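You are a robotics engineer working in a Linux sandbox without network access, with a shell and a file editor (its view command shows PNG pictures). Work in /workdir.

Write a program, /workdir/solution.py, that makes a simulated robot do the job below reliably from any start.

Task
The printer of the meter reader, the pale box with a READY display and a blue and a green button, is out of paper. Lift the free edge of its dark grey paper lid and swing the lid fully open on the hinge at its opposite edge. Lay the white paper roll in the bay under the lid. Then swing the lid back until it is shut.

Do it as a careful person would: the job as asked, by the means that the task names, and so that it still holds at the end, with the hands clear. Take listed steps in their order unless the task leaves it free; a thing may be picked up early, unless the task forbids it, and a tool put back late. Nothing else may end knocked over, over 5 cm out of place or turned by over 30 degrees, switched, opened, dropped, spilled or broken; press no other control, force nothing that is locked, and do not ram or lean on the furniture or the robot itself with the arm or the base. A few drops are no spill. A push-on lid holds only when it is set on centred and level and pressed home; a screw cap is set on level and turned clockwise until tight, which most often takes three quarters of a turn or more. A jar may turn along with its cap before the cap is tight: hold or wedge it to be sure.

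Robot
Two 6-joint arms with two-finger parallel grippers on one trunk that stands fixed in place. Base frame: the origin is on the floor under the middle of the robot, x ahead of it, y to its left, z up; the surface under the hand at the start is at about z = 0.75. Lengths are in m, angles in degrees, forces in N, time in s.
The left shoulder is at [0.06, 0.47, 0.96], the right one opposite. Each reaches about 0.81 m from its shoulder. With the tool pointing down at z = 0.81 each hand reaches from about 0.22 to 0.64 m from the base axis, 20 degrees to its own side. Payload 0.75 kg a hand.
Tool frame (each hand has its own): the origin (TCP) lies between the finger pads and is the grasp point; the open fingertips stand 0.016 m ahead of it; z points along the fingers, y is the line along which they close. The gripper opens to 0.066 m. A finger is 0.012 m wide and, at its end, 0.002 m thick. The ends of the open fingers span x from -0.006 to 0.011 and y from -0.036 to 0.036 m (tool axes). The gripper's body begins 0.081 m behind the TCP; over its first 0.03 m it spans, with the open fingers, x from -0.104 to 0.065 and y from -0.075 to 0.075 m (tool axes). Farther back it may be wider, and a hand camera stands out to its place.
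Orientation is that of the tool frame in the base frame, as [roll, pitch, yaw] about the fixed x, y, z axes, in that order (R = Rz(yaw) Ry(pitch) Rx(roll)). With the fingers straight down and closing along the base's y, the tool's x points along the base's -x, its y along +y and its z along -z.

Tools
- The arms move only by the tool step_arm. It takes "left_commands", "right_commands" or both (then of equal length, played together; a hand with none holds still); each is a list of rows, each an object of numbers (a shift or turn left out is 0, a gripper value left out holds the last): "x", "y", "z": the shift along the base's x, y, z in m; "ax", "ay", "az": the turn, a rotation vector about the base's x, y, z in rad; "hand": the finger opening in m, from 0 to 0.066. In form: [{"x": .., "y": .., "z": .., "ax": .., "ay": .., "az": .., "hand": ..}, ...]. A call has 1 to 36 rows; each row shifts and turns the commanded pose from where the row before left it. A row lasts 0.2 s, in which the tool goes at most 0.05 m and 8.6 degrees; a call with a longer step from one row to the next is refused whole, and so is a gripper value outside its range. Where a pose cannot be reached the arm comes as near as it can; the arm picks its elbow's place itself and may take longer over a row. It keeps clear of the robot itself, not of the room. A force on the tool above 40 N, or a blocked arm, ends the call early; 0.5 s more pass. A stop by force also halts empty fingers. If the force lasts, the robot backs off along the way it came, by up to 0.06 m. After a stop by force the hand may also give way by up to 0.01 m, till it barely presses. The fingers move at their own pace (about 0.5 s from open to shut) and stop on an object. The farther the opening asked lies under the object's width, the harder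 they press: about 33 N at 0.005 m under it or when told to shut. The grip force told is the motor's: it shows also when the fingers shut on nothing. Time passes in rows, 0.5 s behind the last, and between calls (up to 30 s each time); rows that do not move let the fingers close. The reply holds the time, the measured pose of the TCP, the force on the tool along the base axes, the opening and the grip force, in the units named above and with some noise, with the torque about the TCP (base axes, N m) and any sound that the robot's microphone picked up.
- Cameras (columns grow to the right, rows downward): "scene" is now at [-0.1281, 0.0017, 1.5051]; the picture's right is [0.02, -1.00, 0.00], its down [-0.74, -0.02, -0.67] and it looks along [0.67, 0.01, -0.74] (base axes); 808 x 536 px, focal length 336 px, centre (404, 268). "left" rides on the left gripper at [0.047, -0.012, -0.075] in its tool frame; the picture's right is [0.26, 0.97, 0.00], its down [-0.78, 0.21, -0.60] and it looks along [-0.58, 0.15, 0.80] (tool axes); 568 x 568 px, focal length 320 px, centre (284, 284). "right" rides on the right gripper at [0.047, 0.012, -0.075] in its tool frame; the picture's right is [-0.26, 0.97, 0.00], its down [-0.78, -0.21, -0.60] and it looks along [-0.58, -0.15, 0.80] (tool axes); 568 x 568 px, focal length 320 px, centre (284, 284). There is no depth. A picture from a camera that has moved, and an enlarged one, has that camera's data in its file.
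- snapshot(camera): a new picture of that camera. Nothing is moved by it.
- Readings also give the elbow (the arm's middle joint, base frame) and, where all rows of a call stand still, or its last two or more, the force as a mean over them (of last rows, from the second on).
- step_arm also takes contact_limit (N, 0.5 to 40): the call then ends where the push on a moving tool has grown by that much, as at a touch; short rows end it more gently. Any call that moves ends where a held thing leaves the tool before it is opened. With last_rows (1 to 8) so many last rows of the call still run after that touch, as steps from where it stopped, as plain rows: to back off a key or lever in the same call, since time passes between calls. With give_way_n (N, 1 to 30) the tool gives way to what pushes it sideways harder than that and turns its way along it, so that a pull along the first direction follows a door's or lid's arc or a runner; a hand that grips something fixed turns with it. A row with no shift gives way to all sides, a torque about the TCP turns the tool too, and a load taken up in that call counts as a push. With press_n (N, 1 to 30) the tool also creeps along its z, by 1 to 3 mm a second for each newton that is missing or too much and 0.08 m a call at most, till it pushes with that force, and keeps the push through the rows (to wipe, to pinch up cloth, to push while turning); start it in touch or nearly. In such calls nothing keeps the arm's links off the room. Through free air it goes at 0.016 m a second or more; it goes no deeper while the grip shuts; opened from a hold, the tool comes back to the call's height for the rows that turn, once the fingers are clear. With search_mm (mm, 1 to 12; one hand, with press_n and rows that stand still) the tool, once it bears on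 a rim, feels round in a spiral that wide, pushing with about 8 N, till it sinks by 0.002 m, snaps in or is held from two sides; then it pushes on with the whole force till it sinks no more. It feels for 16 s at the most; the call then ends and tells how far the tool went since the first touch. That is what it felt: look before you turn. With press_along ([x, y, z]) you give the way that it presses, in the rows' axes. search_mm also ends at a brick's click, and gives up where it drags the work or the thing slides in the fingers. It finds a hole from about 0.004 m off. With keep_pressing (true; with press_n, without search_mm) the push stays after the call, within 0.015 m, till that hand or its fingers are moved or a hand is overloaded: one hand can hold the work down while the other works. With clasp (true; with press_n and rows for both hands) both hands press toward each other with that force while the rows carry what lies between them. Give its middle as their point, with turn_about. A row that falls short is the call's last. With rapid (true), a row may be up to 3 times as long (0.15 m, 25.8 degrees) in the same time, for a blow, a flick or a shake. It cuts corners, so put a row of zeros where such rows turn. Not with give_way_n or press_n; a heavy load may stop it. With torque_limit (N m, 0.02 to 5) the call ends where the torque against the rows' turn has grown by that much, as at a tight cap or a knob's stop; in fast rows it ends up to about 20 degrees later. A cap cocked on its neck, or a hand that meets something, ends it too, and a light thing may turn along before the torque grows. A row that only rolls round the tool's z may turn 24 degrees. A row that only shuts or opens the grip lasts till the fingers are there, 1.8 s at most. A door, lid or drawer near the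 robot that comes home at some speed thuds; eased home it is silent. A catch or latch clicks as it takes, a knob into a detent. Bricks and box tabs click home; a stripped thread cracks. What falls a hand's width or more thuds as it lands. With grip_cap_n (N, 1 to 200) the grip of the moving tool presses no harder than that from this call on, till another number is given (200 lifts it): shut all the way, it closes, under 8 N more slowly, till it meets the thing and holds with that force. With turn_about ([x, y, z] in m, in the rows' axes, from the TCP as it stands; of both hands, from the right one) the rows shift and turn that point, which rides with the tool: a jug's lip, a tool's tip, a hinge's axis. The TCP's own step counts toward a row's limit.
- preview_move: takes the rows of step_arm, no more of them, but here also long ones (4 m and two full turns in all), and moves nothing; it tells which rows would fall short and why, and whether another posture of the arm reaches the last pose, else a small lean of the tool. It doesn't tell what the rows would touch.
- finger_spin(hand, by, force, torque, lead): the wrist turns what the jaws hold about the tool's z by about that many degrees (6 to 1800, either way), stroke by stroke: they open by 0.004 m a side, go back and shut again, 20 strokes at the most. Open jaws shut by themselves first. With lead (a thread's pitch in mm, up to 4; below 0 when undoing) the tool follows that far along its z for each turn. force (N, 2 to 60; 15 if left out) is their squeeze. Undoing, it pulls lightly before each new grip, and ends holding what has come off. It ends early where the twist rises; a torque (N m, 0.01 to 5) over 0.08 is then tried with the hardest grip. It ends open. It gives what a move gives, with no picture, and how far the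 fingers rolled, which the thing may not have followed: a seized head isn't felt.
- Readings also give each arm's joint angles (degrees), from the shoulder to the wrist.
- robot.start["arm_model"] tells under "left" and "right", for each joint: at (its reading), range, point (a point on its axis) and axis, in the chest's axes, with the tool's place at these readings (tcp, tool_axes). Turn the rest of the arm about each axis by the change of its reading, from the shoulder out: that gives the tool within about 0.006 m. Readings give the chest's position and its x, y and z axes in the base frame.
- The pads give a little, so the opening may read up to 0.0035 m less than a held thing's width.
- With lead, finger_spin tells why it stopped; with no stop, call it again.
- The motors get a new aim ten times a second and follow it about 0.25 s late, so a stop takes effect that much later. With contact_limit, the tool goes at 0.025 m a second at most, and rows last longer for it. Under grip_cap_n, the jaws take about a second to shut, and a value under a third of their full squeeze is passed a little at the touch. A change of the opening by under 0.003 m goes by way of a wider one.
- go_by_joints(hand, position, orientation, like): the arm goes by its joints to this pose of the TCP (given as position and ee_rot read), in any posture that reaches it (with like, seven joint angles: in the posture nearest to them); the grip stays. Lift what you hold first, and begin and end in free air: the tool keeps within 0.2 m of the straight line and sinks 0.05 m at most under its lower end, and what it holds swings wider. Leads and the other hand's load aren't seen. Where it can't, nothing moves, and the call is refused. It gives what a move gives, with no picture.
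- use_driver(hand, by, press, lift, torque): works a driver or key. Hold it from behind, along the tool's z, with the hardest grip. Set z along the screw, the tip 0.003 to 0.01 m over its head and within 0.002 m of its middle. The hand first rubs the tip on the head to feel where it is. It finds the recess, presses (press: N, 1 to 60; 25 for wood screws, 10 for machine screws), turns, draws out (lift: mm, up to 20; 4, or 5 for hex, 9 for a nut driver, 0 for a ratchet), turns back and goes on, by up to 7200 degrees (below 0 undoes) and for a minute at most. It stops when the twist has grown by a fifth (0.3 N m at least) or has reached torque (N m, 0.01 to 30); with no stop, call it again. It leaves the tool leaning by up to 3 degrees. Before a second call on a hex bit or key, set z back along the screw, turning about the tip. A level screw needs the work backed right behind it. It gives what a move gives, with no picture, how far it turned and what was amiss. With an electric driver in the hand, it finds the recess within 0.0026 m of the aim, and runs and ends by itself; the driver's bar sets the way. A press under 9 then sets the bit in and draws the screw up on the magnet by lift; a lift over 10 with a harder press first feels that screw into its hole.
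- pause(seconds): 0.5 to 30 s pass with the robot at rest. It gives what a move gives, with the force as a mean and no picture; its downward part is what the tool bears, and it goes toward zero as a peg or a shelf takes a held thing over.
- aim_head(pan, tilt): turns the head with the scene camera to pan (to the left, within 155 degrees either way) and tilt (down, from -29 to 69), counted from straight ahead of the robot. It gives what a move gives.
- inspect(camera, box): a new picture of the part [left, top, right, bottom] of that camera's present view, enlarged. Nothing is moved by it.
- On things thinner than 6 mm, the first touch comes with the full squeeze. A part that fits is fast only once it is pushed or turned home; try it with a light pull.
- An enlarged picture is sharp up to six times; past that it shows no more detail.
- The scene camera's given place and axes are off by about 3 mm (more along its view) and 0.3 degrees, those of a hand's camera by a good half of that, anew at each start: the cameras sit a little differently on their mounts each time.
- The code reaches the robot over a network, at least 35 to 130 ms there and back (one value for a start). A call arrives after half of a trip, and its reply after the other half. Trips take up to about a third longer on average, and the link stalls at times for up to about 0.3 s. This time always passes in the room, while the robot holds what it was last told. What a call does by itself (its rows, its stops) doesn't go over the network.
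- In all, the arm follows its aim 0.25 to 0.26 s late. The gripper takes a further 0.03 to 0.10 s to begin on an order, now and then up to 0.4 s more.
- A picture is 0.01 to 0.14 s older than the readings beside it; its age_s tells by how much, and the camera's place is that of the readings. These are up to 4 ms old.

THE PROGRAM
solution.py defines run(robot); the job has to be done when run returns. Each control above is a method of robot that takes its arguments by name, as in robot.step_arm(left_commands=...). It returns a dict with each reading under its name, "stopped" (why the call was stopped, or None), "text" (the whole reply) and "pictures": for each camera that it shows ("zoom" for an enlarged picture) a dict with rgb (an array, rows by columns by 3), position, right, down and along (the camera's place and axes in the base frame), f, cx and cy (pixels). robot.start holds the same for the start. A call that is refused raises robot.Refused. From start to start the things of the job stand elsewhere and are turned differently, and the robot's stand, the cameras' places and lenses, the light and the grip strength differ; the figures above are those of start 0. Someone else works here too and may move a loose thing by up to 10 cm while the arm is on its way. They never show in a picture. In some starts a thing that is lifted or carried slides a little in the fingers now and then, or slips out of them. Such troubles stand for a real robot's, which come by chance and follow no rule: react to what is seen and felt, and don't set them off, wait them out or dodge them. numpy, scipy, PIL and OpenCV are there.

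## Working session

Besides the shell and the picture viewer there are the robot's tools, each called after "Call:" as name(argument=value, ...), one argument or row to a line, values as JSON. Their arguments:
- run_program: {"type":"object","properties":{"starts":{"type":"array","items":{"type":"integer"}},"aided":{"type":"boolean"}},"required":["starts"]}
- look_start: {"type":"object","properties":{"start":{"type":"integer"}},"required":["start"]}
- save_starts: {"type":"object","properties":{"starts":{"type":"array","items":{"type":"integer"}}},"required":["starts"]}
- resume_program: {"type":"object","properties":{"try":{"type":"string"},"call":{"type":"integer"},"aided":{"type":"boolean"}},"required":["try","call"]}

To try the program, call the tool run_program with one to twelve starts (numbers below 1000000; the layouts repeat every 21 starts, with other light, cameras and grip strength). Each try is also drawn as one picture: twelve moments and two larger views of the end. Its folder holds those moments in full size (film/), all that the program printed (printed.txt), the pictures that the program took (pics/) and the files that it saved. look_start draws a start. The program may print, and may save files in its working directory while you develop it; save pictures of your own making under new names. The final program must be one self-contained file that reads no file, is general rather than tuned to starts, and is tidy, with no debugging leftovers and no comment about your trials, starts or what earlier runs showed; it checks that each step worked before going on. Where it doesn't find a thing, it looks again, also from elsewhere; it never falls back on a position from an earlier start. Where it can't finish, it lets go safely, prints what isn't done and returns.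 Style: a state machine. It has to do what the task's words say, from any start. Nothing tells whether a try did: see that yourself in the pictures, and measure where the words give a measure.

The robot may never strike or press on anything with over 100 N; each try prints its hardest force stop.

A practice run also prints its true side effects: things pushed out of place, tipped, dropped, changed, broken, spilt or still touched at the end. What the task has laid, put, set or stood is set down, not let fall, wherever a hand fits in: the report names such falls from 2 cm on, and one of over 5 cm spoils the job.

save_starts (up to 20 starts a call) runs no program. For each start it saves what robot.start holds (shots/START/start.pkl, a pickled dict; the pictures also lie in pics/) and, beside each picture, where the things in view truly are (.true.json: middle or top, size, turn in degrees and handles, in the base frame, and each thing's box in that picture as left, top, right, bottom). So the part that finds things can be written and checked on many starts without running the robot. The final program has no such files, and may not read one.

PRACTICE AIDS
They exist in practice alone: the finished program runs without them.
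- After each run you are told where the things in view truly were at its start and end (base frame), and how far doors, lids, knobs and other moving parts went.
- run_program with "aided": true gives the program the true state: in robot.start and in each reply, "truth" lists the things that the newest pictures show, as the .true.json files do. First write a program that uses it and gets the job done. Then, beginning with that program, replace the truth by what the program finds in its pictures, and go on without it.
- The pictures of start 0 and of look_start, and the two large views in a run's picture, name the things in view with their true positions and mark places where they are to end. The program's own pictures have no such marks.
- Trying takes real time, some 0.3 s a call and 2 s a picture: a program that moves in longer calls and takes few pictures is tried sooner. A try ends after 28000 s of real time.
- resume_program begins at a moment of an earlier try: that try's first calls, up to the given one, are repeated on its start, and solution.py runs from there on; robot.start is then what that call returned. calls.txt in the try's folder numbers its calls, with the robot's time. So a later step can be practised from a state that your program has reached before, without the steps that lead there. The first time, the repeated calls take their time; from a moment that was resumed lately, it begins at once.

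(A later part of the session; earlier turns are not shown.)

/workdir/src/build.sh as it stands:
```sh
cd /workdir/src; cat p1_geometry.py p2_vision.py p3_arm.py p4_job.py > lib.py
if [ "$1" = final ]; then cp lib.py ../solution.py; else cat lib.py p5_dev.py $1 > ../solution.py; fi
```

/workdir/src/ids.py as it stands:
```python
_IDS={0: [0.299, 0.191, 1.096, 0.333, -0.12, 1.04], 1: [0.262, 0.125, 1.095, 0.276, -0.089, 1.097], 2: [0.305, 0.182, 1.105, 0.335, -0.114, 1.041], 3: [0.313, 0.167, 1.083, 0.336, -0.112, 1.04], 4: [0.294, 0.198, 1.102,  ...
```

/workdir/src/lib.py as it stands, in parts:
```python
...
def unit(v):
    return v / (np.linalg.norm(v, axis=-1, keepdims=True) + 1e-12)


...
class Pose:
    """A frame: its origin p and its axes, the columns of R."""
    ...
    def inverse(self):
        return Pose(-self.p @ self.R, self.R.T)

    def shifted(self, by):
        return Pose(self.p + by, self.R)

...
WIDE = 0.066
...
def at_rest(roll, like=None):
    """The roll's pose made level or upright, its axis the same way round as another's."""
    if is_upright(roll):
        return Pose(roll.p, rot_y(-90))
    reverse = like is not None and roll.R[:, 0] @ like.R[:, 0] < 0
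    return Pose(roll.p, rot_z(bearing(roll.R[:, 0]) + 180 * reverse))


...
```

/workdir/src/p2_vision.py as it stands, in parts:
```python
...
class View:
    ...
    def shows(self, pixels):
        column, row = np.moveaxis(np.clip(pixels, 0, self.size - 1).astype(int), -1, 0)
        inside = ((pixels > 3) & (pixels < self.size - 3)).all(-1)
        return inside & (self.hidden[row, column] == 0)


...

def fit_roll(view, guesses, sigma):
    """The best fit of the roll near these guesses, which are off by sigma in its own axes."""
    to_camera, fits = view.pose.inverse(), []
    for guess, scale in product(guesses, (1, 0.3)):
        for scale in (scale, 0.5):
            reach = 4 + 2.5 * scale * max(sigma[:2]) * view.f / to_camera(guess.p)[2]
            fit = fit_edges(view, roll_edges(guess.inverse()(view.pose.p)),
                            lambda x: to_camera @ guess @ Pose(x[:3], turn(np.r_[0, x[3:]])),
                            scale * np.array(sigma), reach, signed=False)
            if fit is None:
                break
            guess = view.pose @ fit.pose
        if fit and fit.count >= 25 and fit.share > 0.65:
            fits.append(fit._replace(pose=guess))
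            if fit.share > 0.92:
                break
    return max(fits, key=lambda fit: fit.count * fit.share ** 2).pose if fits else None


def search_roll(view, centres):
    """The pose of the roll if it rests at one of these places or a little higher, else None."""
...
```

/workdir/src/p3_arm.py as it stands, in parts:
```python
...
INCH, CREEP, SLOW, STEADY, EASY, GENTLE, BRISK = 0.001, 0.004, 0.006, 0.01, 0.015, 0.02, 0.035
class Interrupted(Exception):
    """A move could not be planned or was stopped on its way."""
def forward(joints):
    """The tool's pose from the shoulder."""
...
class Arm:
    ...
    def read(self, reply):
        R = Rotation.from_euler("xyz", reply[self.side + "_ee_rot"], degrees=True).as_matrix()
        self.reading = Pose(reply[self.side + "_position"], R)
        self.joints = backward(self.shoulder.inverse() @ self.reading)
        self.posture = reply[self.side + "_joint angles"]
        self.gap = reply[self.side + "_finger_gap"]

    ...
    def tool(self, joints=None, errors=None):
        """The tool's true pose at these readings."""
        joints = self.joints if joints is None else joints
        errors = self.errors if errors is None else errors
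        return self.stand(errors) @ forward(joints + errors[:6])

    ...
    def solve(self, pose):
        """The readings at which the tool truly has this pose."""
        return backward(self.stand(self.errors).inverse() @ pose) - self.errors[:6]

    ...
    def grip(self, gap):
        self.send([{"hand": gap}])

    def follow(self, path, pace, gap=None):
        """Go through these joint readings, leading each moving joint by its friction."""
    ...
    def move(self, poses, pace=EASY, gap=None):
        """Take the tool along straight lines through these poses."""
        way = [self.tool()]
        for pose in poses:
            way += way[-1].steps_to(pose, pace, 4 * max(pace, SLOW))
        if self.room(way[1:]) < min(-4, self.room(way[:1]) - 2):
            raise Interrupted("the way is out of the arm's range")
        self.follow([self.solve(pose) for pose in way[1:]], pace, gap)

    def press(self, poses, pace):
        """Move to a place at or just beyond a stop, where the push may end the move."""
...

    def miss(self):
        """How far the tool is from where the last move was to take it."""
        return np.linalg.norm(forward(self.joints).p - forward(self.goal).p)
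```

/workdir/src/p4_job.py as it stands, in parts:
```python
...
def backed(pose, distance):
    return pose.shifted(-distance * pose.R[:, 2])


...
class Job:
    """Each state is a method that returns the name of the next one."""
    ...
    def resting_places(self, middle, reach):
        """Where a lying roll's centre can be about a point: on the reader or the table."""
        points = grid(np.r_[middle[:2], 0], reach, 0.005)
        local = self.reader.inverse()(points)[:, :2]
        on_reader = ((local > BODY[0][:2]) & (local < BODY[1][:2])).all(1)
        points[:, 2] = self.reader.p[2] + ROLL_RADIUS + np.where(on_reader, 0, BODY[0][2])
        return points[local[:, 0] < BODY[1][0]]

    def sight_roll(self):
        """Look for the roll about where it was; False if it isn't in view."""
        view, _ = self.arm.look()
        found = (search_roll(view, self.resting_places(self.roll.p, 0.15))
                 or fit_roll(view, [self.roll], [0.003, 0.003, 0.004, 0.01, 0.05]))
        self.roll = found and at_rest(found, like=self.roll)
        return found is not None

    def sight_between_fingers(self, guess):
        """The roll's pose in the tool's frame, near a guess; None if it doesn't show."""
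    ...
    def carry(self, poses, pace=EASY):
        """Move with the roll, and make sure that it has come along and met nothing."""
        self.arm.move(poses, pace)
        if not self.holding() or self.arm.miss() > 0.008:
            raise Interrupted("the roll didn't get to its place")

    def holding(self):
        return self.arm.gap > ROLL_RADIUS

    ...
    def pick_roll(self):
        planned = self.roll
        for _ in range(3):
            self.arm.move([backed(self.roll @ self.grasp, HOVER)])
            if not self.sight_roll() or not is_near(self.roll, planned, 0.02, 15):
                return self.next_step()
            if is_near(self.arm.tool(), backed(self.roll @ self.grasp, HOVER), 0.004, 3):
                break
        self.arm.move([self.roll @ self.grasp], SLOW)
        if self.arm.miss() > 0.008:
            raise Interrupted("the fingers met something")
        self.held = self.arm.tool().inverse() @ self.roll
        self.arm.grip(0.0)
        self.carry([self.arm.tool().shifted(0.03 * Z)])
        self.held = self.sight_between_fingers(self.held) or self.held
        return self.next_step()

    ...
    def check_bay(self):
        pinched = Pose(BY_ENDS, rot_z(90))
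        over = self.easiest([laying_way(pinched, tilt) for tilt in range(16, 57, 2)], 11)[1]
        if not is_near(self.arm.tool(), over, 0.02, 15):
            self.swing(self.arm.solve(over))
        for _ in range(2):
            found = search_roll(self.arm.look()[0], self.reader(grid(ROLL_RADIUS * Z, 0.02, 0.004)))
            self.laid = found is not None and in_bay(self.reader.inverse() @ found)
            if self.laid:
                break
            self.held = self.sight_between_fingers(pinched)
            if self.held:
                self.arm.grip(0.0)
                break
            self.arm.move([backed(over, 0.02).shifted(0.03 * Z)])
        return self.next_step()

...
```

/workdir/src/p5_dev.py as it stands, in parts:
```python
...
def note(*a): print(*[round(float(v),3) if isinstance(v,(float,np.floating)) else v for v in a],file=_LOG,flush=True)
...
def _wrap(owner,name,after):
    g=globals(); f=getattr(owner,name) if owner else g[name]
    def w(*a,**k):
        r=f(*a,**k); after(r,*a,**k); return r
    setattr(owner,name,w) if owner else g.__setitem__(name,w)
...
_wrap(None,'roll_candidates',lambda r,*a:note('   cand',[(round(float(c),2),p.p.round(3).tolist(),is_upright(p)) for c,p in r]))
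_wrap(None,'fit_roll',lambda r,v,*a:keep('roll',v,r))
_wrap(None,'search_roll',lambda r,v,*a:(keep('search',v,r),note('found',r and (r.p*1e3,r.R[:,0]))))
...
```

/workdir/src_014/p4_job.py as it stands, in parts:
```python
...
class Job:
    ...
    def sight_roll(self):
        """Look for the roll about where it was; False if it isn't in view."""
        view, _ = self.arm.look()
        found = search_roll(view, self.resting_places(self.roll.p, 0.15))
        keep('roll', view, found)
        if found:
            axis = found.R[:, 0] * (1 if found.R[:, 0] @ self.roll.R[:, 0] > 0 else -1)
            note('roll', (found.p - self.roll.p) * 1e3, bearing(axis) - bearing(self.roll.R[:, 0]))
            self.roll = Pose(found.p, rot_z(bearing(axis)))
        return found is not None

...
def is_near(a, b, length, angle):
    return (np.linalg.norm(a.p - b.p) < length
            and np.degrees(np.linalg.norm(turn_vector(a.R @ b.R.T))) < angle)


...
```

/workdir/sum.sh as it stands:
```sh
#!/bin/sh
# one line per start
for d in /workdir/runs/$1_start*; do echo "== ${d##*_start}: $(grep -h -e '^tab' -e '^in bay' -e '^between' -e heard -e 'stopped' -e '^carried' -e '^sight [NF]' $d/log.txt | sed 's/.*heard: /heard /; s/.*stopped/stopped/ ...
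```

View /workdir/pics/a.png

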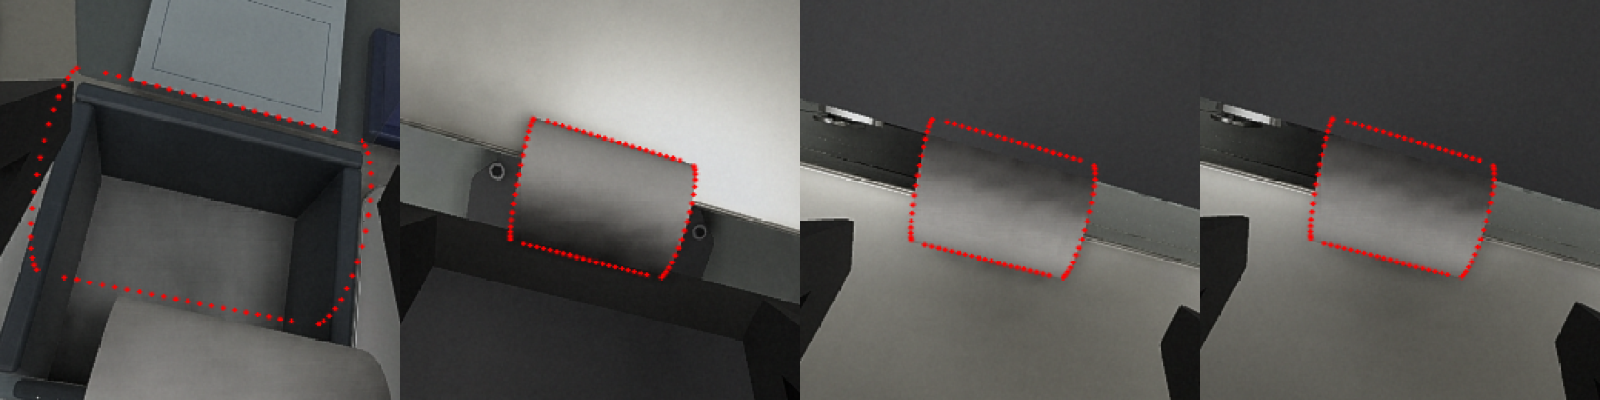

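```bash
cd /workdir/src; cp -r /workdir/src /workdir/src_018; python3 - <<'E'
import re
def sub(f,a,b):
    s=open(f).read(); assert s.count(a)==1,(f,a,s.count(a)); open(f,'w').write(s.replace(a,b))
sub('p2_vision.py','''def fit_roll(view, guesses, sigma):
    """The best fit of the roll near these guesses, which are off by sigma in its own axes."""
''','''def fit_roll(view, guesses, sigma, share=0.65):
    """The roll's pose near these guesses, which are off by sigma in its own axes.

    None unless that share of its outline shows.
    """
''')
sub('p2_vision.py','fit.count >= 25 and fit.share > 0.65','fit.count >= 25 and fit.share > share')
sub('p4_job.py','''        found = (search_roll(view, self.resting_places(self.roll.p, 0.15))
                 or fit_roll(view, [self.roll], [0.003, 0.003, 0.004, 0.01, 0.05]))
        self.roll = found and at_rest(found, like=self.roll)
''','''        found = search_roll(view, self.resting_places(self.roll.p, 0.15))
        if found is None:  # in a shadow, half an outline at the very same place will do
            faint = fit_roll(view, [self.roll], [0.003, 0.003, 0.004, 0.01, 0.05], share=0.5)
            found = faint if faint and is_near(faint, self.roll, 0.008, 8) else None
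        self.roll = found and at_rest(found, like=self.roll)
''')
sub('p3_arm.py','''        """Take the tool along straight lines through these poses."""
''','''        """Take the tool along straight lines through these poses; how far it falls short."""
''')
sub('p3_arm.py','''        self.follow([self.solve(pose) for pose in way[1:]], pace, gap)
''','''        self.follow([self.solve(pose) for pose in way[1:]], pace, gap)
        return (way[-1].p - self.tool().p) @ unit(way[-1].p - way[-2].p)
''')
sub('p3_arm.py','''
    def miss(self):
        """How far the tool is from where the last move was to take it."""
        return np.linalg.norm(forward(self.joints).p - forward(self.goal).p)
''','')
sub('p4_job.py','''        self.arm.move(poses, pace)
        if not self.holding() or self.arm.miss() > 0.008:
''','''        if self.arm.move(poses, pace) > 0.009 or not self.holding():
''')
sub('p4_job.py','''        self.arm.move([self.roll @ self.grasp], SLOW)
        if self.arm.miss() > 0.008:
''','''        if self.arm.move([self.roll @ self.grasp], SLOW) > 0.008:
''')
sub('p4_job.py','''            self.held = self.sight_between_fingers(pinched)
            if self.held:
                self.arm.grip(0.0)
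                break
            self.arm.move([backed(over, 0.02).shifted(0.03 * Z)])
''','''            stuck = self.sight_between_fingers(pinched)
            if stuck:
                self.arm.grip(0.0)
                if self.holding():
                    self.held = stuck
                    break
            self.arm.move([backed(over, 0.02).shifted(0.03 * Z)], gap=WIDE)
''')
sub('p5_dev.py',"_wrap(None,'fit_roll',lambda r,v,*a:keep","_wrap(None,'fit_roll',lambda r,v,*a,**k:keep")
E
grep -n "goal" p3_arm.py p4_job.py; tail -c 200 p3_arm.py | od -c | tail -3
cat ids.py > x5.py; cat >> x5.py <<'E'
_SC={4:.5,2:.35,10:.65,13:.5,1:'wait',5:'swing',12:'wait',19:.2}
_S=['']; _done=set()
def _once(k):
    if k in _done: return False
    _done.add(k); return True
def _drop(s): s.arm.grip(WIDE); s.arm.grip(0.0); note('DROPPED')
_carry=Job.carry
def _c(s,poses,pace=EASY):
    loc=(s.reader.inverse()@poses[-1]@s.held).p
    if abs(loc[0])<.02 and loc[2]>.07 and abs(loc[1])<.02 and isinstance(_S[0],float) and _once('d'):
        s.arm.move([Pose(s.arm.tool().p+_S[0]*(poses[-1].p-s.arm.tool().p),poses[-1].R)]); _drop(s)
    return _carry(s,poses,pace)
Job.carry=_c
_swing=Job.swing
def _sw(s,joints,gap=None):
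    if s.held and _S[0] in('wait','swing') and _once('d'):
        _swing(s,joints if _S[0]=='wait' else s.arm.joints+.7*(joints-s.arm.joints)); _drop(s); raise Interrupted('simulated slip')
    return _swing(s,joints,gap)
Job.swing=_sw
_run2=run
def run(robot):
    v=np.r_[robot.start['left_position'],robot.start['right_position']]
    k=min(_IDS,key=lambda k:np.abs(v-_IDS[k]).sum()); _S[0]=_SC.get(k,''); print('scenario',k,_S[0])
    _run2(robot)
E
sh build.sh x5.py
```

```text
p3_arm.py:67:        self.aim, self.goal = self.reading, self.joints
p3_arm.py:141:        self.aim, self.goal, self.anchored = aim, joints, True
p3_arm.py:155:        self.goal = points[-1]
p3_arm.py:156:        self.trim *= max(0, 1 - np.abs(self.goal - self.joints).max() / 30)
p3_arm.py:175:        short = np.clip(self.goal - self.joints, -0.5, 0.5)
0000260                       s   e   l   f   .   t   r   i   m   [   :
0000300   ]       =       0  \n  \n  \n
0000310
```

Call:
run_program(
  starts=[4,2,10,13,1,5,12,19],
  aided=true,
)

```text
start 4: the program ran to its end; ended at 132 s after 58 calls; force stops 0; side effects: none; picture: runs/019_start4/film.png
truly, at the start (base frame, m): paper lid middle [0.62, 0.065, 0.835], turned to -0.0 degrees (shut 0.0, open 105.0); printer paper roll middle [0.325, 0.08, 0.771], turned -162.0 degrees; read button middle [0.529, 0.19, 0.788], slid to -0.0 (shut 0.0, open 0.004); print button middle [0.529, 0.14, 0.788], slid to -0.0 (shut 0.0, open 0.004); bench scale tare button middle [0.504, -0.15, 0.769], slid to -0.0 (shut 0.0, open 0.002); tester clamp lever middle [0.55, 0.44, 0.846], turned to 0.0 degrees (shut 0.0, open 90.0); meter reader middle [0.588, 0.18, 0.791], turned -90.0 degrees
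truly, at the end (base frame, m): paper lid middle [0.62, 0.065, 0.835], turned to -0.0 degrees (shut 0.0, open 105.0); printer paper roll middle [0.626, 0.062, 0.801], turned 89.0 degrees; paper roll bay top [0.623, 0.065, 0.78], turned -90.0 degrees; tester clamp lever middle [0.55, 0.44, 0.846], turned to 0.0 degrees (shut 0.0, open 90.0); spare meter lid middle [0.603, -0.495, 0.865], turned to -0.0 degrees (shut 0.0, open 265.0); tester clamp ram middle [0.55, 0.536, 0.807], slid to 0.0 (shut 0.0, open 0.017); ultrasonic water meter middle [0.538, -0.307, 0.803], turned -90.0 degrees; dial water meter middle [0.599, -0.495, 0.808], turned -90.0 degrees; large check weight middle [0.53, -0.65, 0.788], turned -90.0 degrees; hand pump lever middle [0.715, 0.523, 0.982], turned to -0.0 degrees (shut 0.0, open 35.0)
truly, parts that move: paper lid turns from 0 (shut) to 105 (open) degrees: -0 at the start, -0 to 105 on the way, -0 at the end; read button slides from 0 (shut) to 4 (open) mm: -0 at the start, -0 to -0 on the way, -0 at the end; print button slides from 0 (shut) to 4 (open) mm: -0 at the start, -0 to -0 on the way, -0 at the end; bench scale tare button slides from 0 (shut) to 2 (open) mm: -0 at the start, -0 to -0 on the way, -0 at the end; tester clamp lever turns from 0 (shut) to 90 (open) degrees: 0 at the start, 0 to 0 on the way, 0 at the end; tester clamp ram slides from 0 (shut) to 17 (open) mm: 0 at the start, 0 to 0 on the way, 0 at the end; hand pump lever turns from 0 (shut) to 35 (open) degrees: -0 at the start, -0 to -0 on the way, -0 at the end; spare meter lid turns from 0 (shut) to 265 (open) degrees: -0 at the start, -0 to -0 on the way, -0 at the end
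scenario 4 0.5
The roll lies in the bay and the lid is shut.
{}

start 2: the program ran to its end; ended at 184 s after 90 calls; force stops 0; side effects: none; picture: runs/019_start2/film.png
truly, at the start (base frame, m): paper lid middle [0.62, 0.065, 0.835], turned to -0.0 degrees (shut 0.0, open 105.0); printer paper roll middle [0.23, -0.046, 0.771], turned 77.0 degrees; bench scale tare button middle [0.504, -0.15, 0.769], slid to -0.0 (shut 0.0, open 0.002); ultrasonic water meter middle [0.538, -0.307, 0.803], turned -90.0 degrees; bench scale middle [0.59, -0.095, 0.759], turned -90.0 degrees; read button middle [0.529, 0.19, 0.788], slid to -0.0 (shut 0.0, open 0.004); print button middle [0.529, 0.14, 0.788], slid to -0.0 (shut 0.0, open 0.004); ultrasonic water meter middle [0.66, -0.307, 0.803], turned -90.0 degrees; meter reader middle [0.588, 0.18, 0.791], turned -90.0 degrees; tester clamp lever middle [0.55, 0.439, 0.846], turned to 0.0 degrees (shut 0.0, open 90.0)
truly, at the end (base frame, m): paper lid middle [0.62, 0.065, 0.835], turned to -0.0 degrees (shut 0.0, open 105.0); printer paper roll middle [0.626, 0.066, 0.801], turned -90.0 degrees; paper roll bay top [0.623, 0.065, 0.78], turned -90.0 degrees; tester clamp lever middle [0.55, 0.439, 0.846], turned to 0.0 degrees (shut 0.0, open 90.0); spare meter lid middle [0.603, -0.495, 0.865], turned to -0.0 degrees (shut 0.0, open 265.0); tester clamp ram middle [0.55, 0.536, 0.807], slid to 0.0 (shut 0.0, open 0.017); ultrasonic water meter middle [0.538, -0.307, 0.803], turned -90.0 degrees; dial water meter middle [0.599, -0.495, 0.808], turned -90.0 degrees; large check weight middle [0.53, -0.65, 0.788], turned -90.0 degrees; hand pump lever middle [0.715, 0.523, 0.982], turned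 to -0.0 degrees (shut 0.0, open 35.0)
truly, parts that move: paper lid turns from 0 (shut) to 105 (open) degrees: -0 at the start, -0 to 105 on the way, -0 at the end; bench scale tare button slides from 0 (shut) to 2 (open) mm: -0 at the start, -0 to -0 on the way, -0 at the end; read button slides from 0 (shut) to 4 (open) mm: -0 at the start, -0 to -0 on the way, -0 at the end; print button slides from 0 (shut) to 4 (open) mm: -0 at the start, -0 to -0 on the way, -0 at the end; tester clamp lever turns from 0 (shut) to 90 (open) degrees: 0 at the start, 0 to 0 on the way, 0 at the end; tester clamp ram slides from 0 (shut) to 17 (open) mm: 0 at the start, 0 to 0 on the way, 0 at the end; hand pump lever turns from 0 (shut) to 35 (open) degrees: -0 at the start, -0 to -0 on the way, -0 at the end; spare meter lid turns from 0 (shut) to 265 (open) degrees: -0 at the start, -0 to -0 on the way, -0 at the end
scenario 2 0.35
lay_roll was interrupted: the roll didn't get to its place
The roll lies in the bay and the lid is shut.
{'find_roll': 2, 'approach_roll': 2, 'pick_roll': 2, 'lay_roll': 2, 'check_bay': 2}

start 10: the program ran to its end; ended at 135 s after 56 calls; force stops 0; side effects: printer paper roll was let fall 5 cm into its place; picture: runs/019_start10/film.png
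truly, at the start (base frame, m): paper lid middle [0.62, 0.065, 0.835], turned to -0.0 degrees (shut 0.0, open 105.0); printer paper roll middle [0.347, 0.011, 0.771], turned -69.0 degrees; bench scale tare button middle [0.504, -0.15, 0.769], slid to -0.0 (shut 0.0, open 0.002); read button middle [0.529, 0.19, 0.788], slid to -0.0 (shut 0.0, open 0.004); print button middle [0.529, 0.14, 0.788], slid to -0.0 (shut 0.0, open 0.004); ultrasonic water meter middle [0.538, -0.307, 0.803], turned -90.0 degrees; tester clamp lever middle [0.55, 0.44, 0.846], turned to 0.0 degrees (shut 0.0, open 90.0); bench scale middle [0.59, -0.095, 0.759], turned -90.0 degrees; meter reader middle [0.588, 0.18, 0.791], turned -90.0 degrees
truly, at the end (base frame, m): paper lid middle [0.62, 0.065, 0.835], turned to -0.0 degrees (shut 0.0, open 105.0); printer paper roll middle [0.639, 0.064, 0.801], turned 90.0 degrees; paper roll bay top [0.623, 0.065, 0.78], turned -90.0 degrees; tester clamp lever middle [0.55, 0.44, 0.846], turned to 0.0 degrees (shut 0.0, open 90.0); spare meter lid middle [0.603, -0.495, 0.865], turned to -0.0 degrees (shut 0.0, open 265.0); tester clamp ram middle [0.55, 0.536, 0.807], slid to 0.0 (shut 0.0, open 0.017); ultrasonic water meter middle [0.538, -0.307, 0.803], turned -90.0 degrees; dial water meter middle [0.599, -0.495, 0.808], turned -90.0 degrees; large check weight middle [0.53, -0.65, 0.788], turned -90.0 degrees; hand pump lever middle [0.715, 0.523, 0.982], turned to -0.0 degrees (shut 0.0, open 35.0)
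truly, parts that move: paper lid turns from 0 (shut) to 105 (open) degrees: -0 at the start, -0 to 105 on the way, -0 at the end; bench scale tare button slides from 0 (shut) to 2 (open) mm: -0 at the start, -0 to -0 on the way, -0 at the end; read button slides from 0 (shut) to 4 (open) mm: -0 at the start, -0 to -0 on the way, -0 at the end; print button slides from 0 (shut) to 4 (open) mm: -0 at the start, -0 to -0 on the way, -0 at the end; tester clamp lever turns from 0 (shut) to 90 (open) degrees: 0 at the start, 0 to 0 on the way, 0 at the end; tester clamp ram slides from 0 (shut) to 17 (open) mm: 0 at the start, 0 to 0 on the way, 0 at the end; hand pump lever turns from 0 (shut) to 35 (open) degrees: -0 at the start, -0 to -0 on the way, -0 at the end; spare meter lid turns from 0 (shut) to 265 (open) degrees: -0 at the start, -0 to -0 on the way, -0 at the end
scenario 10 0.65
lay_roll was interrupted: the roll didn't get to its place
The roll lies in the bay and the lid is shut.
{}

start 13: the program ran to its end; ended at 128 s after 55 calls; force stops 0; side effects: paper roll was dropped, not set down; printer paper roll was let fall 5 cm into its place; picture: runs/019_start13/film.png
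truly, at the start (base frame, m): paper lid middle [0.392, 0.484, 0.836], turned to -0.0 degrees (shut 0.0, open 105.0); printer paper roll middle [0.219, 0.18, 0.771], turned 130.0 degrees; paper roll bay top [0.394, 0.486, 0.781], turned -45.0 degrees; read button middle [0.24, 0.508, 0.788], slid to -0.0 (shut 0.0, open 0.004); print button middle [0.275, 0.473, 0.788], slid to -0.0 (shut 0.0, open 0.004); meter reader middle [0.288, 0.542, 0.791], turned -45.0 degrees; tester clamp lever middle [0.078, 0.7, 0.846], turned to 0.0 degrees (shut 0.0, open 90.0); worn fibre washer middle [0.315, 0.73, 0.755], turned -45.0 degrees; scrap dish middle [0.332, 0.735, 0.763], turned -45.0 degrees; bench scale middle [0.484, 0.35, 0.759], turned -45.0 degrees; tester clamp ram middle [0.01, 0.768, 0.807], slid to 0.0 (shut 0.0, open 0.017); test record pad middle [0.527, 0.604, 0.754], turned -45.0 degrees; hand pump lever middle [0.136, 0.875, 0.982], turned to -0.0 degrees (shut 0.0, open 35.0); meter reader cord middle [0.473, 0.736, 0.772]; ink pad middle [0.587, 0.495, 0.756], turned -45.0 degrees
truly, at the end (base frame, m): paper lid middle [0.392, 0.484, 0.836], turned to -0.0 degrees (shut 0.0, open 105.0); printer paper roll middle [0.407, 0.496, 0.802], turned -45.0 degrees; paper roll bay top [0.394, 0.486, 0.781], turned -45.0 degrees; print button middle [0.275, 0.473, 0.788], slid to -0.0 (shut 0.0, open 0.004); read button middle [0.24, 0.508, 0.788], slid to -0.0 (shut 0.0, open 0.004); meter reader middle [0.288, 0.542, 0.791], turned -45.0 degrees; bench scale middle [0.484, 0.35, 0.759], turned -45.0 degrees; tester clamp lever middle [0.078, 0.7, 0.846], turned to 0.0 degrees (shut 0.0, open 90.0); bench scale tare button middle [0.462, 0.25, 0.769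], slid to -0.0 (shut 0.0, open 0.002); worn fibre washer middle [0.345, 0.723, 0.755], turned -45.0 degrees; worn fibre washer middle [0.315, 0.73, 0.755], turned -45.0 degrees; test record pad middle [0.527, 0.604, 0.754], turned -45.0 degrees; scrap dish middle [0.332, 0.735, 0.763], turned -45.0 degrees; ink pad middle [0.587, 0.495, 0.756], turned -45.0 degrees; worn fibre washer middle [0.337, 0.753, 0.755], turned -45.0 degrees
truly, parts that move: paper lid turns from 0 (shut) to 105 (open) degrees: -0 at the start, -0 to 105 on the way, -0 at the end; read button slides from 0 (shut) to 4 (open) mm: -0 at the start, -0 to -0 on the way, -0 at the end; print button slides from 0 (shut) to 4 (open) mm: -0 at the start, -0 to -0 on the way, -0 at the end; tester clamp lever turns from 0 (shut) to 90 (open) degrees: 0 at the start, 0 to 0 on the way, 0 at the end; tester clamp ram slides from 0 (shut) to 17 (open) mm: 0 at the start, 0 to 0 on the way, 0 at the end; hand pump lever turns from 0 (shut) to 35 (open) degrees: -0 at the start, -0 to -0 on the way, -0 at the end; bench scale tare button slides from 0 (shut) to 2 (open) mm: -0 at the start, -0 to -0 on the way, -0 at the end; spray bottle trigger turns from 0 (shut) to 20 (open) degrees: -0 at the start, -0 to -0 on the way, -0 at the end
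scenario 13 0.5
lay_roll was interrupted: the roll didn't get to its place
The roll lies in the bay and the lid is shut.
{}

start 1: the program ran to its end; ended at 201 s after 99 calls; force stops 0; side effects: none; picture: runs/019_start1/film.png
truly, at the start (base frame, m): paper lid middle [0.62, 0.065, 0.835], turned to -0.0 degrees (shut 0.0, open 105.0); printer paper roll middle [0.371, 0.147, 0.771], turned -178.0 degrees; bench scale tare button middle [0.504, -0.15, 0.769], slid to -0.0 (shut 0.0, open 0.002); print button middle [0.529, 0.14, 0.788], slid to -0.0 (shut 0.0, open 0.004); read button middle [0.529, 0.19, 0.788], slid to -0.0 (shut 0.0, open 0.004); ultrasonic water meter middle [0.538, -0.307, 0.803], turned -90.0 degrees
truly, at the end (base frame, m): paper lid middle [0.621, 0.065, 0.835], turned to -0.0 degrees (shut 0.0, open 105.0); printer paper roll middle [0.624, 0.064, 0.801], turned -90.0 degrees; paper roll bay top [0.623, 0.065, 0.78], turned -90.0 degrees; tester clamp lever middle [0.55, 0.439, 0.846], turned to 0.0 degrees (shut 0.0, open 90.0); spare meter lid middle [0.603, -0.495, 0.865], turned to -0.0 degrees (shut 0.0, open 265.0); tester clamp ram middle [0.55, 0.536, 0.807], slid to 0.0 (shut 0.0, open 0.017); ultrasonic water meter middle [0.538, -0.307, 0.803], turned -90.0 degrees; dial water meter middle [0.599, -0.495, 0.808], turned -90.0 degrees; large check weight middle [0.53, -0.65, 0.788], turned -90.0 degrees; hand pump lever middle [0.715, 0.523, 0.982], turned to -0.0 degrees (shut 0.0, open 35.0)
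truly, parts that move: paper lid turns from 0 (shut) to 105 (open) degrees: -0 at the start, -0 to 105 on the way, -0 at the end; bench scale tare button slides from 0 (shut) to 2 (open) mm: -0 at the start, -0 to -0 on the way, -0 at the end; print button slides from 0 (shut) to 4 (open) mm: -0 at the start, -0 to -0 on the way, -0 at the end; read button slides from 0 (shut) to 4 (open) mm: -0 at the start, -0 to -0 on the way, -0 at the end; tester clamp lever turns from 0 (shut) to 90 (open) degrees: 0 at the start, 0 to 0 on the way, 0 at the end; tester clamp ram slides from 0 (shut) to 17 (open) mm: 0 at the start, 0 to 0 on the way, 0 at the end; hand pump lever turns from 0 (shut) to 35 (open) degrees: -0 at the start, -0 to -0 on the way, -0 at the end; spare meter lid turns from 0 (shut) to 265 (open) degrees: -0 at the start, -0 to -0 on the way, -0 at the end
scenario 1 wait
lay_roll was interrupted: stopped in row 22 (left hand): the held thing left the tool; the commanded pose is now the measured one
lay_roll was interrupted: stopped in row 19 (left hand): the held thing left the tool; the commanded pose is now the measured one
lay_roll was interrupted: stopped in row 16 (left hand): the held thing left the tool; the commanded pose is now the measured one
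The roll lies in the bay and the lid is shut.
{'find_roll': 4, 'approach_roll': 4, 'pick_roll': 4, 'lay_roll': 4, 'recover': 3}

start 5: the program ran to its end; ended at 162 s after 71 calls; force stops 0; side effects: none; picture: runs/019_start5/film.png
truly, at the start (base frame, m): paper lid middle [0.62, 0.065, 0.835], turned to -0.0 degrees (shut 0.0, open 105.0); printer paper roll middle [0.27, 0.005, 0.771], turned 169.0 degrees; read button middle [0.529, 0.19, 0.788], slid to -0.0 (shut 0.0, open 0.004); print button middle [0.529, 0.14, 0.788], slid to -0.0 (shut 0.0, open 0.004); bench scale tare button middle [0.504, -0.15, 0.769], slid to -0.0 (shut 0.0, open 0.002); meter reader middle [0.588, 0.18, 0.791], turned -90.0 degrees; tester clamp lever middle [0.55, 0.439, 0.846], turned to 0.0 degrees (shut 0.0, open 90.0); ultrasonic water meter middle [0.538, -0.307, 0.803], turned -90.0 degrees
truly, at the end (base frame, m): paper lid middle [0.62, 0.065, 0.835], turned to -0.0 degrees (shut 0.0, open 105.0); printer paper roll middle [0.624, 0.065, 0.801], turned 90.0 degrees; tester clamp lever middle [0.55, 0.439, 0.846], turned to 0.0 degrees (shut 0.0, open 90.0); spare meter lid middle [0.603, -0.495, 0.865], turned to -0.0 degrees (shut 0.0, open 265.0); tester clamp ram middle [0.55, 0.536, 0.807], slid to 0.0 (shut 0.0, open 0.017); ultrasonic water meter middle [0.538, -0.307, 0.803], turned -90.0 degrees; dial water meter middle [0.599, -0.495, 0.808], turned -90.0 degrees; large check weight middle [0.53, -0.65, 0.788], turned -90.0 degrees; hand pump lever middle [0.715, 0.523, 0.982], turned to -0.0 degrees (shut 0.0, open 35.0)
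truly, parts that move: paper lid turns from 0 (shut) to 105 (open) degrees: -0 at the start, -0 to 105 on the way, -0 at the end; read button slides from 0 (shut) to 4 (open) mm: -0 at the start, -0 to -0 on the way, -0 at the end; print button slides from 0 (shut) to 4 (open) mm: -0 at the start, -0 to -0 on the way, -0 at the end; bench scale tare button slides from 0 (shut) to 2 (open) mm: -0 at the start, -0 to -0 on the way, -0 at the end; tester clamp lever turns from 0 (shut) to 90 (open) degrees: 0 at the start, 0 to 0 on the way, 0 at the end; tester clamp ram slides from 0 (shut) to 17 (open) mm: 0 at the start, 0 to 0 on the way, 0 at the end; hand pump lever turns from 0 (shut) to 35 (open) degrees: -0 at the start, -0 to -0 on the way, -0 at the end; spare meter lid turns from 0 (shut) to 265 (open) degrees: -0 at the start, -0 to -0 on the way, -0 at the end
scenario 5 swing
lay_roll was interrupted: simulated slip
The roll lies in the bay and the lid is shut.
{'find_roll': 2, 'approach_roll': 2, 'pick_roll': 2, 'lay_roll': 2}

start 12: the program ran to its end; ended at 185 s after 81 calls; force stops 0; side effects: printer paper roll was let fall 2 cm into its place; picture: runs/019_start12/film.png
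truly, at the start (base frame, m): paper lid middle [0.62, 0.065, 0.835], turned to -0.0 degrees (shut 0.0, open 105.0); printer paper roll middle [0.263, -0.033, 0.771], turned -48.0 degrees; paper roll bay top [0.623, 0.065, 0.78], turned -90.0 degrees; read button middle [0.529, 0.19, 0.788], slid to -0.0 (shut 0.0, open 0.004); print button middle [0.529, 0.14, 0.788], slid to -0.0 (shut 0.0, open 0.004); bench scale tare button middle [0.504, -0.15, 0.769], slid to -0.0 (shut 0.0, open 0.002); meter reader middle [0.588, 0.18, 0.791], turned -90.0 degrees; tester clamp lever middle [0.55, 0.44, 0.846], turned to 0.0 degrees (shut 0.0, open 90.0); ultrasonic water meter middle [0.538, -0.307, 0.803], turned -90.0 degrees; bench scale middle [0.59, -0.095, 0.759], turned -90.0 degrees; tester clamp ram middle [0.55, 0.536, 0.807], slid to 0.0 (shut 0.0, open 0.017)
truly, at the end (base frame, m): paper lid middle [0.62, 0.065, 0.835], turned to -0.0 degrees (shut 0.0, open 105.0); printer paper roll middle [0.625, 0.064, 0.801], turned 90.0 degrees; tester clamp lever middle [0.55, 0.44, 0.846], turned to 0.0 degrees (shut 0.0, open 90.0); spare meter lid middle [0.603, -0.495, 0.865], turned to -0.0 degrees (shut 0.0, open 265.0); tester clamp ram middle [0.55, 0.536, 0.807], slid to 0.0 (shut 0.0, open 0.017); ultrasonic water meter middle [0.538, -0.307, 0.803], turned -90.0 degrees; dial water meter middle [0.599, -0.495, 0.808], turned -90.0 degrees; large check weight middle [0.53, -0.65, 0.788], turned -90.0 degrees; hand pump lever middle [0.715, 0.523, 0.982], turned to -0.0 degrees (shut 0.0, open 35.0)
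truly, parts that move: paper lid turns from 0 (shut) to 105 (open) degrees: -0 at the start, -0 to 105 on the way, -0 at the end; read button slides from 0 (shut) to 4 (open) mm: -0 at the start, -0 to -0 on the way, -0 at the end; print button slides from 0 (shut) to 4 (open) mm: -0 at the start, -0 to -0 on the way, -0 at the end; bench scale tare button slides from 0 (shut) to 2 (open) mm: -0 at the start, -0 to -0 on the way, -0 at the end; tester clamp lever turns from 0 (shut) to 90 (open) degrees: 0 at the start, 0 to 0 on the way, 0 at the end; tester clamp ram slides from 0 (shut) to 17 (open) mm: 0 at the start, 0 to 0 on the way, 0 at the end; tester rubber blanking pad slides from 0 (shut) to 3 (open) mm: 0 at the start, 0 to 0 on the way, 0 at the end; hand pump lever turns from 0 (shut) to 35 (open) degrees: -0 at the start, -0 to -0 on the way, -0 at the end
scenario 12 wait
lay_roll was interrupted: simulated slip
The roll lies in the bay and the lid is shut.
{'find_roll': 3, 'approach_roll': 3, 'pick_roll': 3, 'lay_roll': 2}

start 19: the program ran to its end; ended at 213 s after 127 calls; force stops 0; side effects: paper roll is still touched; picture: runs/019_start19/film.png
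truly, at the start (base frame, m): paper lid middle [0.62, 0.165, 0.835], turned to -0.0 degrees (shut 0.0, open 105.0); printer paper roll middle [0.418, -0.016, 0.771], turned -94.0 degrees; bench scale tare button middle [0.504, -0.05, 0.769], slid to -0.0 (shut 0.0, open 0.002); print button middle [0.529, 0.24, 0.788], slid to -0.0 (shut 0.0, open 0.004); read button middle [0.529, 0.29, 0.788], slid to -0.0 (shut 0.0, open 0.004); ultrasonic water meter middle [0.538, -0.207, 0.803], turned -90.0 degrees; meter reader middle [0.588, 0.28, 0.791], turned -90.0 degrees; bench scale middle [0.59, 0.005, 0.759], turned -90.0 degrees; tester clamp lever middle [0.55, 0.539, 0.846], turned to 0.0 degrees (shut 0.0, open 90.0)
truly, at the end (base frame, m): paper lid middle [0.683, 0.165, 0.883], turned to 105.0 degrees (shut 0.0, open 105.0); printer paper roll middle [0.195, 0.165, 0.77], turned -90.0 degrees; paper roll bay top [0.623, 0.165, 0.78], turned -90.0 degrees; tester clamp lever middle [0.55, 0.539, 0.846], turned to 0.0 degrees (shut 0.0, open 90.0); spare meter lid middle [0.603, -0.395, 0.865], turned to -0.0 degrees (shut 0.0, open 265.0); large check weight middle [0.53, -0.55, 0.788], turned -90.0 degrees; tester clamp ram middle [0.55, 0.636, 0.807], slid to 0.0 (shut 0.0, open 0.017); small check weight middle [0.53, -0.625, 0.782], turned -90.0 degrees; read button middle [0.529, 0.29, 0.788], slid to -0.0 (shut 0.0, open 0.004); dial water meter middle [0.599, -0.395, 0.808], turned -90.0 degrees; print button middle [0.529, 0.24, 0.788], slid to -0.0 (shut 0.0, open 0.004)
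truly, parts that move: paper lid turns from 0 (shut) to 105 (open) degrees: -0 at the start, -0 to 105 on the way, 105 at the end; bench scale tare button slides from 0 (shut) to 2 (open) mm: -0 at the start, -0 to -0 on the way, -0 at the end; print button slides from 0 (shut) to 4 (open) mm: -0 at the start, -0 to -0 on the way, -0 at the end; read button slides from 0 (shut) to 4 (open) mm: -0 at the start, -0 to -0 on the way, -0 at the end; tester clamp lever turns from 0 (shut) to 90 (open) degrees: 0 at the start, 0 to 0 on the way, 0 at the end; tester clamp ram slides from 0 (shut) to 17 (open) mm: 0 at the start, 0 to 0 on the way, 0 at the end; spare meter lid turns from 0 (shut) to 265 (open) degrees: -0 at the start, -0 to -0 on the way, -0 at the end; spray bottle trigger turns from 0 (shut) to 20 (open) degrees: -0 at the start, -0 to -0 on the way, -0 at the end
scenario 19 0.2
lay_roll was interrupted: the roll didn't get to its place
pick_roll was interrupted: the arm would have met the robot
pick_roll was interrupted: the arm would have met the robot
pick_roll was interrupted: the arm would have met the robot
pick_roll was interrupted: the arm would have met the robot
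pick_roll was interrupted: the arm would have met the robot
pick_roll was interrupted: the arm would have met the robot
pick_roll was interrupted: the arm would have met the robot
pick_roll was interrupted: the arm would have met the robot
pick_roll was interrupted: the arm would have met the robot
Giving up: pick_roll didn't work.
Not done: laying the roll in the bay, shutting the lid.
{}
```

```bash
cd /workdir; sh sum.sh 019; echo; sed -n '/STATE pick_roll/,/STATE check_bay/p' runs/019_start1/log.txt | grep -v -e cand -e readerfit | cut -c1-150 | head -120
```

```text
== 1: tab 104.6;c [-251.9 81.1 17.1 ];b[-9.9, 0.6, 19.8];stopped in row 22 (left hand): the held thing left the tool; the commanded pose is now the;c [-153.0 61.3 17.1];b[-8.3, 0.5 , 19.0];stopped in row 19 (left hand): the held thing left the tool; the commanded pose is now the;c [-382.7 228.2 18.5];between None 0.0;stopped in row 16 (left hand): the held thing left the tool; the commanded pose is now the;c [-310.8 220.4 17.9];b[-9.0, 0.5, 17.5];c [ 1.6 -0.4 87.7];b[-9.2, 0.4, 17.5];c [ 1.5 -0.1 59.4];c [ 1.6 -1.6 39.8];in bay True [ 0.2 -1.5 19.2];heard thud'];tab -0.4;
== 10: tab 105.2;c [-276.1 -54.2 14.6];b[-10.4, 0.3, 19.7];in bay True [15.4 0.1 20.3];tab 0.0;
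== 12: tab 103.6;c [-361.8 -97.4 19. ];b[-10.2, 0.1, 19.5];c [-157.0 28.7 19.2 ];b[-6.2, 0.0, 16.7];c [ 0.5 0.5 87.3];b[-6.2, 0.0, 16.6];c [ 1.9 -0.7 65.4];c [ 1.8 -0.8 44.0];in bay True [ 0.3 -1.0 20.5];tab 0.0;
== 13: tab 108.2;c [-339.3 -90.7 18.2];b[-8.7, 0.7, 20.6];in bay True [14.8 -2.7 19.0];heard thud'];tab 0.0;
== 19: tab 103.4;c [-205.2 -181.5 17.2];b[-9.6, 0.3, 20.3 ];between None 0.0;b[-9.2, -0.8, 21.8];
== 2: tab 105.8;c [-392.6 -109.1 16.2];b[-10.4, 0.2, 19.2 ];between None 0.0;b[-15.8, 1.8, 9.9];c [-427.6 8.8 15.3];b[-8.8, 0.1, 19.2 ];c [ 2.5 0.6 87.1];b[-8.8, 0.1, 19.3];c [ 3.0 0.5 60.3];c [ 2.3 0.6 38.6];in bay True [ 2.8 0.4 19.6];tab 0.0;
== 4: tab 105.6;c [-297.6 14.9 15.6];b[-10.6, 0.6, 17.8];c [ 1.5 0.2 86.2 ];b[-20.9, 0.6, 24.2];c [ 0.6 1.5 42.3];c [ 3.6 -1.9 30.8];in bay True [ 2.7 -2.3 20.2];heard thud'];tab 0.0;
== 5: tab 103.8;c [-355. -58.2 16.1];b[-9.9, 0.4, 20.9];c [-189.8 19.9 15.8];b[-8.1, 0.4, 20.2 ];c [ 1.3 0.0 87.5 ];b[-8.3 , 0.3, 20.2];c [ 1.1 -0.2 61.0];c [ 2.0 -0.8 38.6];in bay True [-0.1 -0.3 19.9];heard thud'];tab -0.4;

STATE pick_roll
   #27 l 6 t 59.8 F [2.5, -2.0, 5.3] gap 0.066  
      miss [-0.03  0.96 -0.85] a [-50, 35, 86, 10, 68, 37] tip [-252.46   86.91   21.8 ]
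found (array([373.09, 140.1 , 770.29]), array([ 1.  ,  0.03, -0.  ]))
   #29 l 6 t 62.0 F [0.1, -0.9, 5.3] gap 0.066  
      miss [0.14 1.4  0.18] a [-49, 38, 88, 9, 64, 37] tip [-252.1    93.04   -4.17]
   #30 l 1 t 63.5 F [5.2, -6.9, 10.0] gap 0.057  
   TRUE printer paper roll [0.371, 0.147, 0.8] -178.0 0
   #31 l 4 t 64.9 F [-0.4, 0.2, -9.2] gap 0.057  
      miss [-0.06  0.29 -1.46] a [-49, 34, 87, 9, 68, 38] tip [-252.22   93.67   23.86]
carried [-251.92   81.11   17.1 ]
between (array([-9.98,  0.62, 19.81]), array([ 0.  ,  1.  , -0.01])) 0.057
STATE lay_roll
   TRUE printer paper roll [0.47, 0.126, 0.771] 108.0 47
   #33 l 22 t 70.3 F [0.0, -1.1, -6.4] gap 0.0 stopped in row 22 (left hand): the held thing left the tool; the commanded pose is now the measured one
STATE recover
   #34 l 7 t 72.3 F [1.1, 0.8, -8.4] gap 0.0  
      miss [ 4.05 -3.99 22.9 ] a [-60, 27, 97, 79, 50, 69] tip [-157.06   27.3   144.69]
   #35 l 1 t 73.4 F [1.2, 0.4, -7.4] gap 0.066  
STATE find_roll
   #36 go_by_joints 74.2
   #37 l 27 t 80.3 F [10.9, -1.0, 5.1] gap 0.066  
      miss [ 0.09 -0.7   1.81] a [0, -22, 106, 0, 96, 0] tip [-323.45  400.56  299.22]
found (array([468.77, 129.83, 773.41]), array([-0.31,  0.95,  0.  ]))
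STATE approach_roll
   #39 l 14 t 84.6 F [-17.6, 13.0, -2.1] gap 0.066  
      miss [ 1.25 -3.8  -1.7 ] a [-36, 48, 50, -5, 89, -52] tip [-150.62   68.27   85.65]
found (array([471.82, 119.31, 770.18]), array([-0.31,  0.95, -0.01]))
STATE pick_roll
   #41 l 6 t 86.8 F [2.8, -2.0, 4.2] gap 0.066  
      miss [ 0.23  0.09 -0.94] a [-38, 51, 55, -6, 80, -52] tip [-158.79   58.24   22.17]
found (array([472.03, 120.74, 770.51]), array([-0.31,  0.95,  0.01]))
   #43 l 6 t 89.0 F [3.3, -1.6, 4.9] gap 0.066  
      miss [ 0.61 -0.47 -0.86] a [-38, 53, 58, -6, 76, -52] tip [-162.78   57.6    -5.04]
   #44 l 1 t 90.5 F [-6.2, 5.2, 4.3] gap 0.057  
   TRUE printer paper roll [0.47, 0.126, 0.8] 108.0 47
   #45 l 4 t 91.8 F [-0.8, -0.1, -7.5] gap 0.057  
      miss [-0.18  0.21 -1.83] a [-38, 51, 57, -6, 80, -52] tip [-163.11   57.42   22.86]
carried [-153.09   61.35   17.15]
between (array([-8.34,  0.5 , 19.02]), array([-0.,  1., -0.])) 0.057
STATE lay_roll
   TRUE printer paper roll [0.324, 0.26, 0.771] 68.0 180
   #47 l 36 t 96.5 F [-6.8, 9.0, -1.3] gap 0.0 stopped in row 19 (left hand): the held thing left the tool; the commanded pose is now the measured one
STATE recover
   TRUE printer paper roll [0.239, 0.294, 0.771] 68.0 69
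   #48 l 7 t 98.5 F [0.7, 0.1, -7.6] gap 0.0  
      miss [ 5.37 -3.89 12.5 ] a [-49, 35, 74, 39, 70, 8] tip [-129.69   93.97  116.47]
   #49 l 1 t 99.7 F [0.7, -0.7, -6.5] gap 0.066  
STATE find_roll
   #50 go_by_joints 100.5
   #51 l 13 t 103.7 F [10.0, -0.6, 5.5] gap 0.066  
      miss [ 1.19 -1.6   1.01] a [0, -22, 106, 0, 96, 0] tip [-322.33  399.63  298.44]
found None
found (array([238.69, 297.83, 772.91]), array([0.38, 0.93, 0.  ]))
STATE approach_roll
   #54 l 9 t 107.8 F [1.6, -0.6, 5.7] gap 0.066  
      miss [-2.35 -0.32  0.94] a [-41, -2, 129, -2, 63, -16] tip [-385.24  235.55   87.88]
found (array([241.43, 287.97, 769.94]), array([ 0.38,  0.93, -0.  ]))
STATE pick_roll
   #56 l 6 t 110.2 F [2.2, -0.3, 5.5] gap 0.066  
      miss [ 0.24  0.3  -1.95] a [-43, 8, 134, -2, 49, -16] tip [-389.79  230.58   20.88]
found (array([242.92, 289.21, 770.42]), array([ 0.38,  0.93, -0.  ]))
   #58 l 6 t 112.5 F [1.7, -2.7, 6.1] gap 0.066  
      miss [-1.02 -0.21 -1.66] a [-43, 12, 136, -3, 43, -16] tip [-394.03  233.05   -5.93]
   #59 l 1 t 113.5 F [0.2, 0.3, 6.3] gap 0.057  
   TRUE printer paper roll [0.239, 0.293, 0.8] 68.0 69
   #60 l 4 t 114.9 F [0.7, 1.5, -9.9] gap 0.057  
      miss [ 0.12 -1.02 -0.46] a [-43, 7, 134, -2, 49, -16] tip [-394.14  232.33   23.42]
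carried [-382.74  228.24   18.52]
between None 0.057
STATE lay_roll
   TRUE printer paper roll [0.31, 0.285, 0.771] 39.0 25
   #62 l 36 t 118.9 F [5.4, -9.5, -4.0] gap 0.0 stopped in row 16 (left hand): the held thing left the tool; the commanded pose is now the measured on
STATE recover
   #63 l 7 t 120.9 F [0.9, 0.0, -8.8] gap 0.0  
      miss [ 2.24 -1.13  7.43] a [-49, 6, 118, 23, 59, 13] tip [-293.62  203.65   99.03]
   #64 l 1 t 122.1 F [3.0, -3.3, -5.2] gap 0.066  
STATE find_roll
   #65 go_by_joints 122.9
   #66 l 15 t 126.5 F [1.5, 0.1, -7.1] gap 0.066  
      miss [ 1.09 -1.6   0.41] a [0, -22, 106, 0, 96, 0] tip [-322.35  399.64  297.83]
found None
found (array([309.64, 288.25, 773.89]), array([0.78, 0.63, 0.  ]))
STATE approach_roll
   #69 l 9 t 130.9 F [2.4, -2.0, 5.3] gap 0.066  
      miss [-0.16  2.77  0.04] a [-38, 8, 116, 5, 67, 13] tip [-313.28  227.82   87.87]
found (array([313.79, 278.16, 770.11]), array([ 0.78,  0.62, -0.  ]))
STATE pick_roll
   #71 l 6 t 133.1 F [2.7, -1.0, 5.8] gap 0.066  
      miss [ 0.56 -0.47  0.46] a [-39, 16, 120, 5, 55, 12] tip [-315.19  222.77   23.49]
found (array([314.68, 278.8 , 770.33]), array([ 0.78,  0.63, -0.  ]))
   #73 l 6 t 135.3 F [1.3, -2.5, 6.2] gap 0.066  
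      miss [-0.01  0.2  -2.09] a [-38, 20, 121, 5, 50, 12] tip [-317.96  227.92   -6.43]
   #74 l 1 t 136.8 F [3.2, -1.3, 7.1] gap 0.057  
   TRUE printer paper roll [0.311, 0.286, 0.801] 39.0 25
   #75 l 4 t 138.2 F [-0.7, 1.2, -9.7] gap 0.057  
      miss [-0.04  0.37 -0.49] a [-38, 16, 121, 5, 55, 12] tip [-318.    229.44   22.48]
carried [-310.84  220.47   17.99]
between (array([-9.09,  0.55, 17.57]), array([-0.,  1.,  0.])) 0.057
STATE lay_roll
   TRUE printer paper roll [0.466, 0.094, 0.831] -91.0 22
   #77 l 22 t 143.4 F [-7.2, 10.6, 4.0] gap 0.057  
      miss [-1.07 -1.51 -0.31] a [-59, 37, 98, 87, 47, 58] tip [-150.98   28.97   60.77]
sight True [624.63  58.93 780.73] -0.002
   TRUE printer paper roll [0.539, 0.064, 0.867] -90.0 20
   #79 l 6 t 145.5 F [-11.5, 13.4, 3.3] gap 0.057  
      miss [ 0.21 -0.56 -2.41] a [-54, 43, 76, 71, 46, 83] tip [-77.33  -0.55  97.55]
   TRUE printer paper roll [0.624, 0.065, 0.869] -90.0 20
   #80 l 10 t 148.1 F [-16.1, 17.3, 0.7] gap 0.057  
      miss [-0.34  0.03 -1.23] a [-47, 55, 52, 60, 46, 102] tip [ 7.1   0.1  98.68]
carried [ 1.64 -0.44 87.78]
between (array([-9.24,  0.48, 17.57]), array([ 0.,  1., -0.])) 0.057
   TRUE printer paper roll [0.624, 0.065, 0.84] -90.0 20
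   #82 l 6 t 150.0 F [0.8, -2.0, 4.1] gap 0.057  
      miss [-0.35  0.16 -3.04] a [-47, 57, 52, 63, 45, 99] tip [ 7.15  0.21 70.46]
carried [ 1.56 -0.18 59.46]
   TRUE printer paper roll [0.624, 0.064, 0.821] -90.0 20
   #83 l 6 t 151.8 F [-3.1, 1.6, 6.1] gap 0.057  
      miss [-0.29 -1.1  -0.7 ] a [-47, 59, 53, 65, 43, 96] tip [ 7.23 -1.16 50.89]
carried [ 1.67 -1.64 39.87]
```

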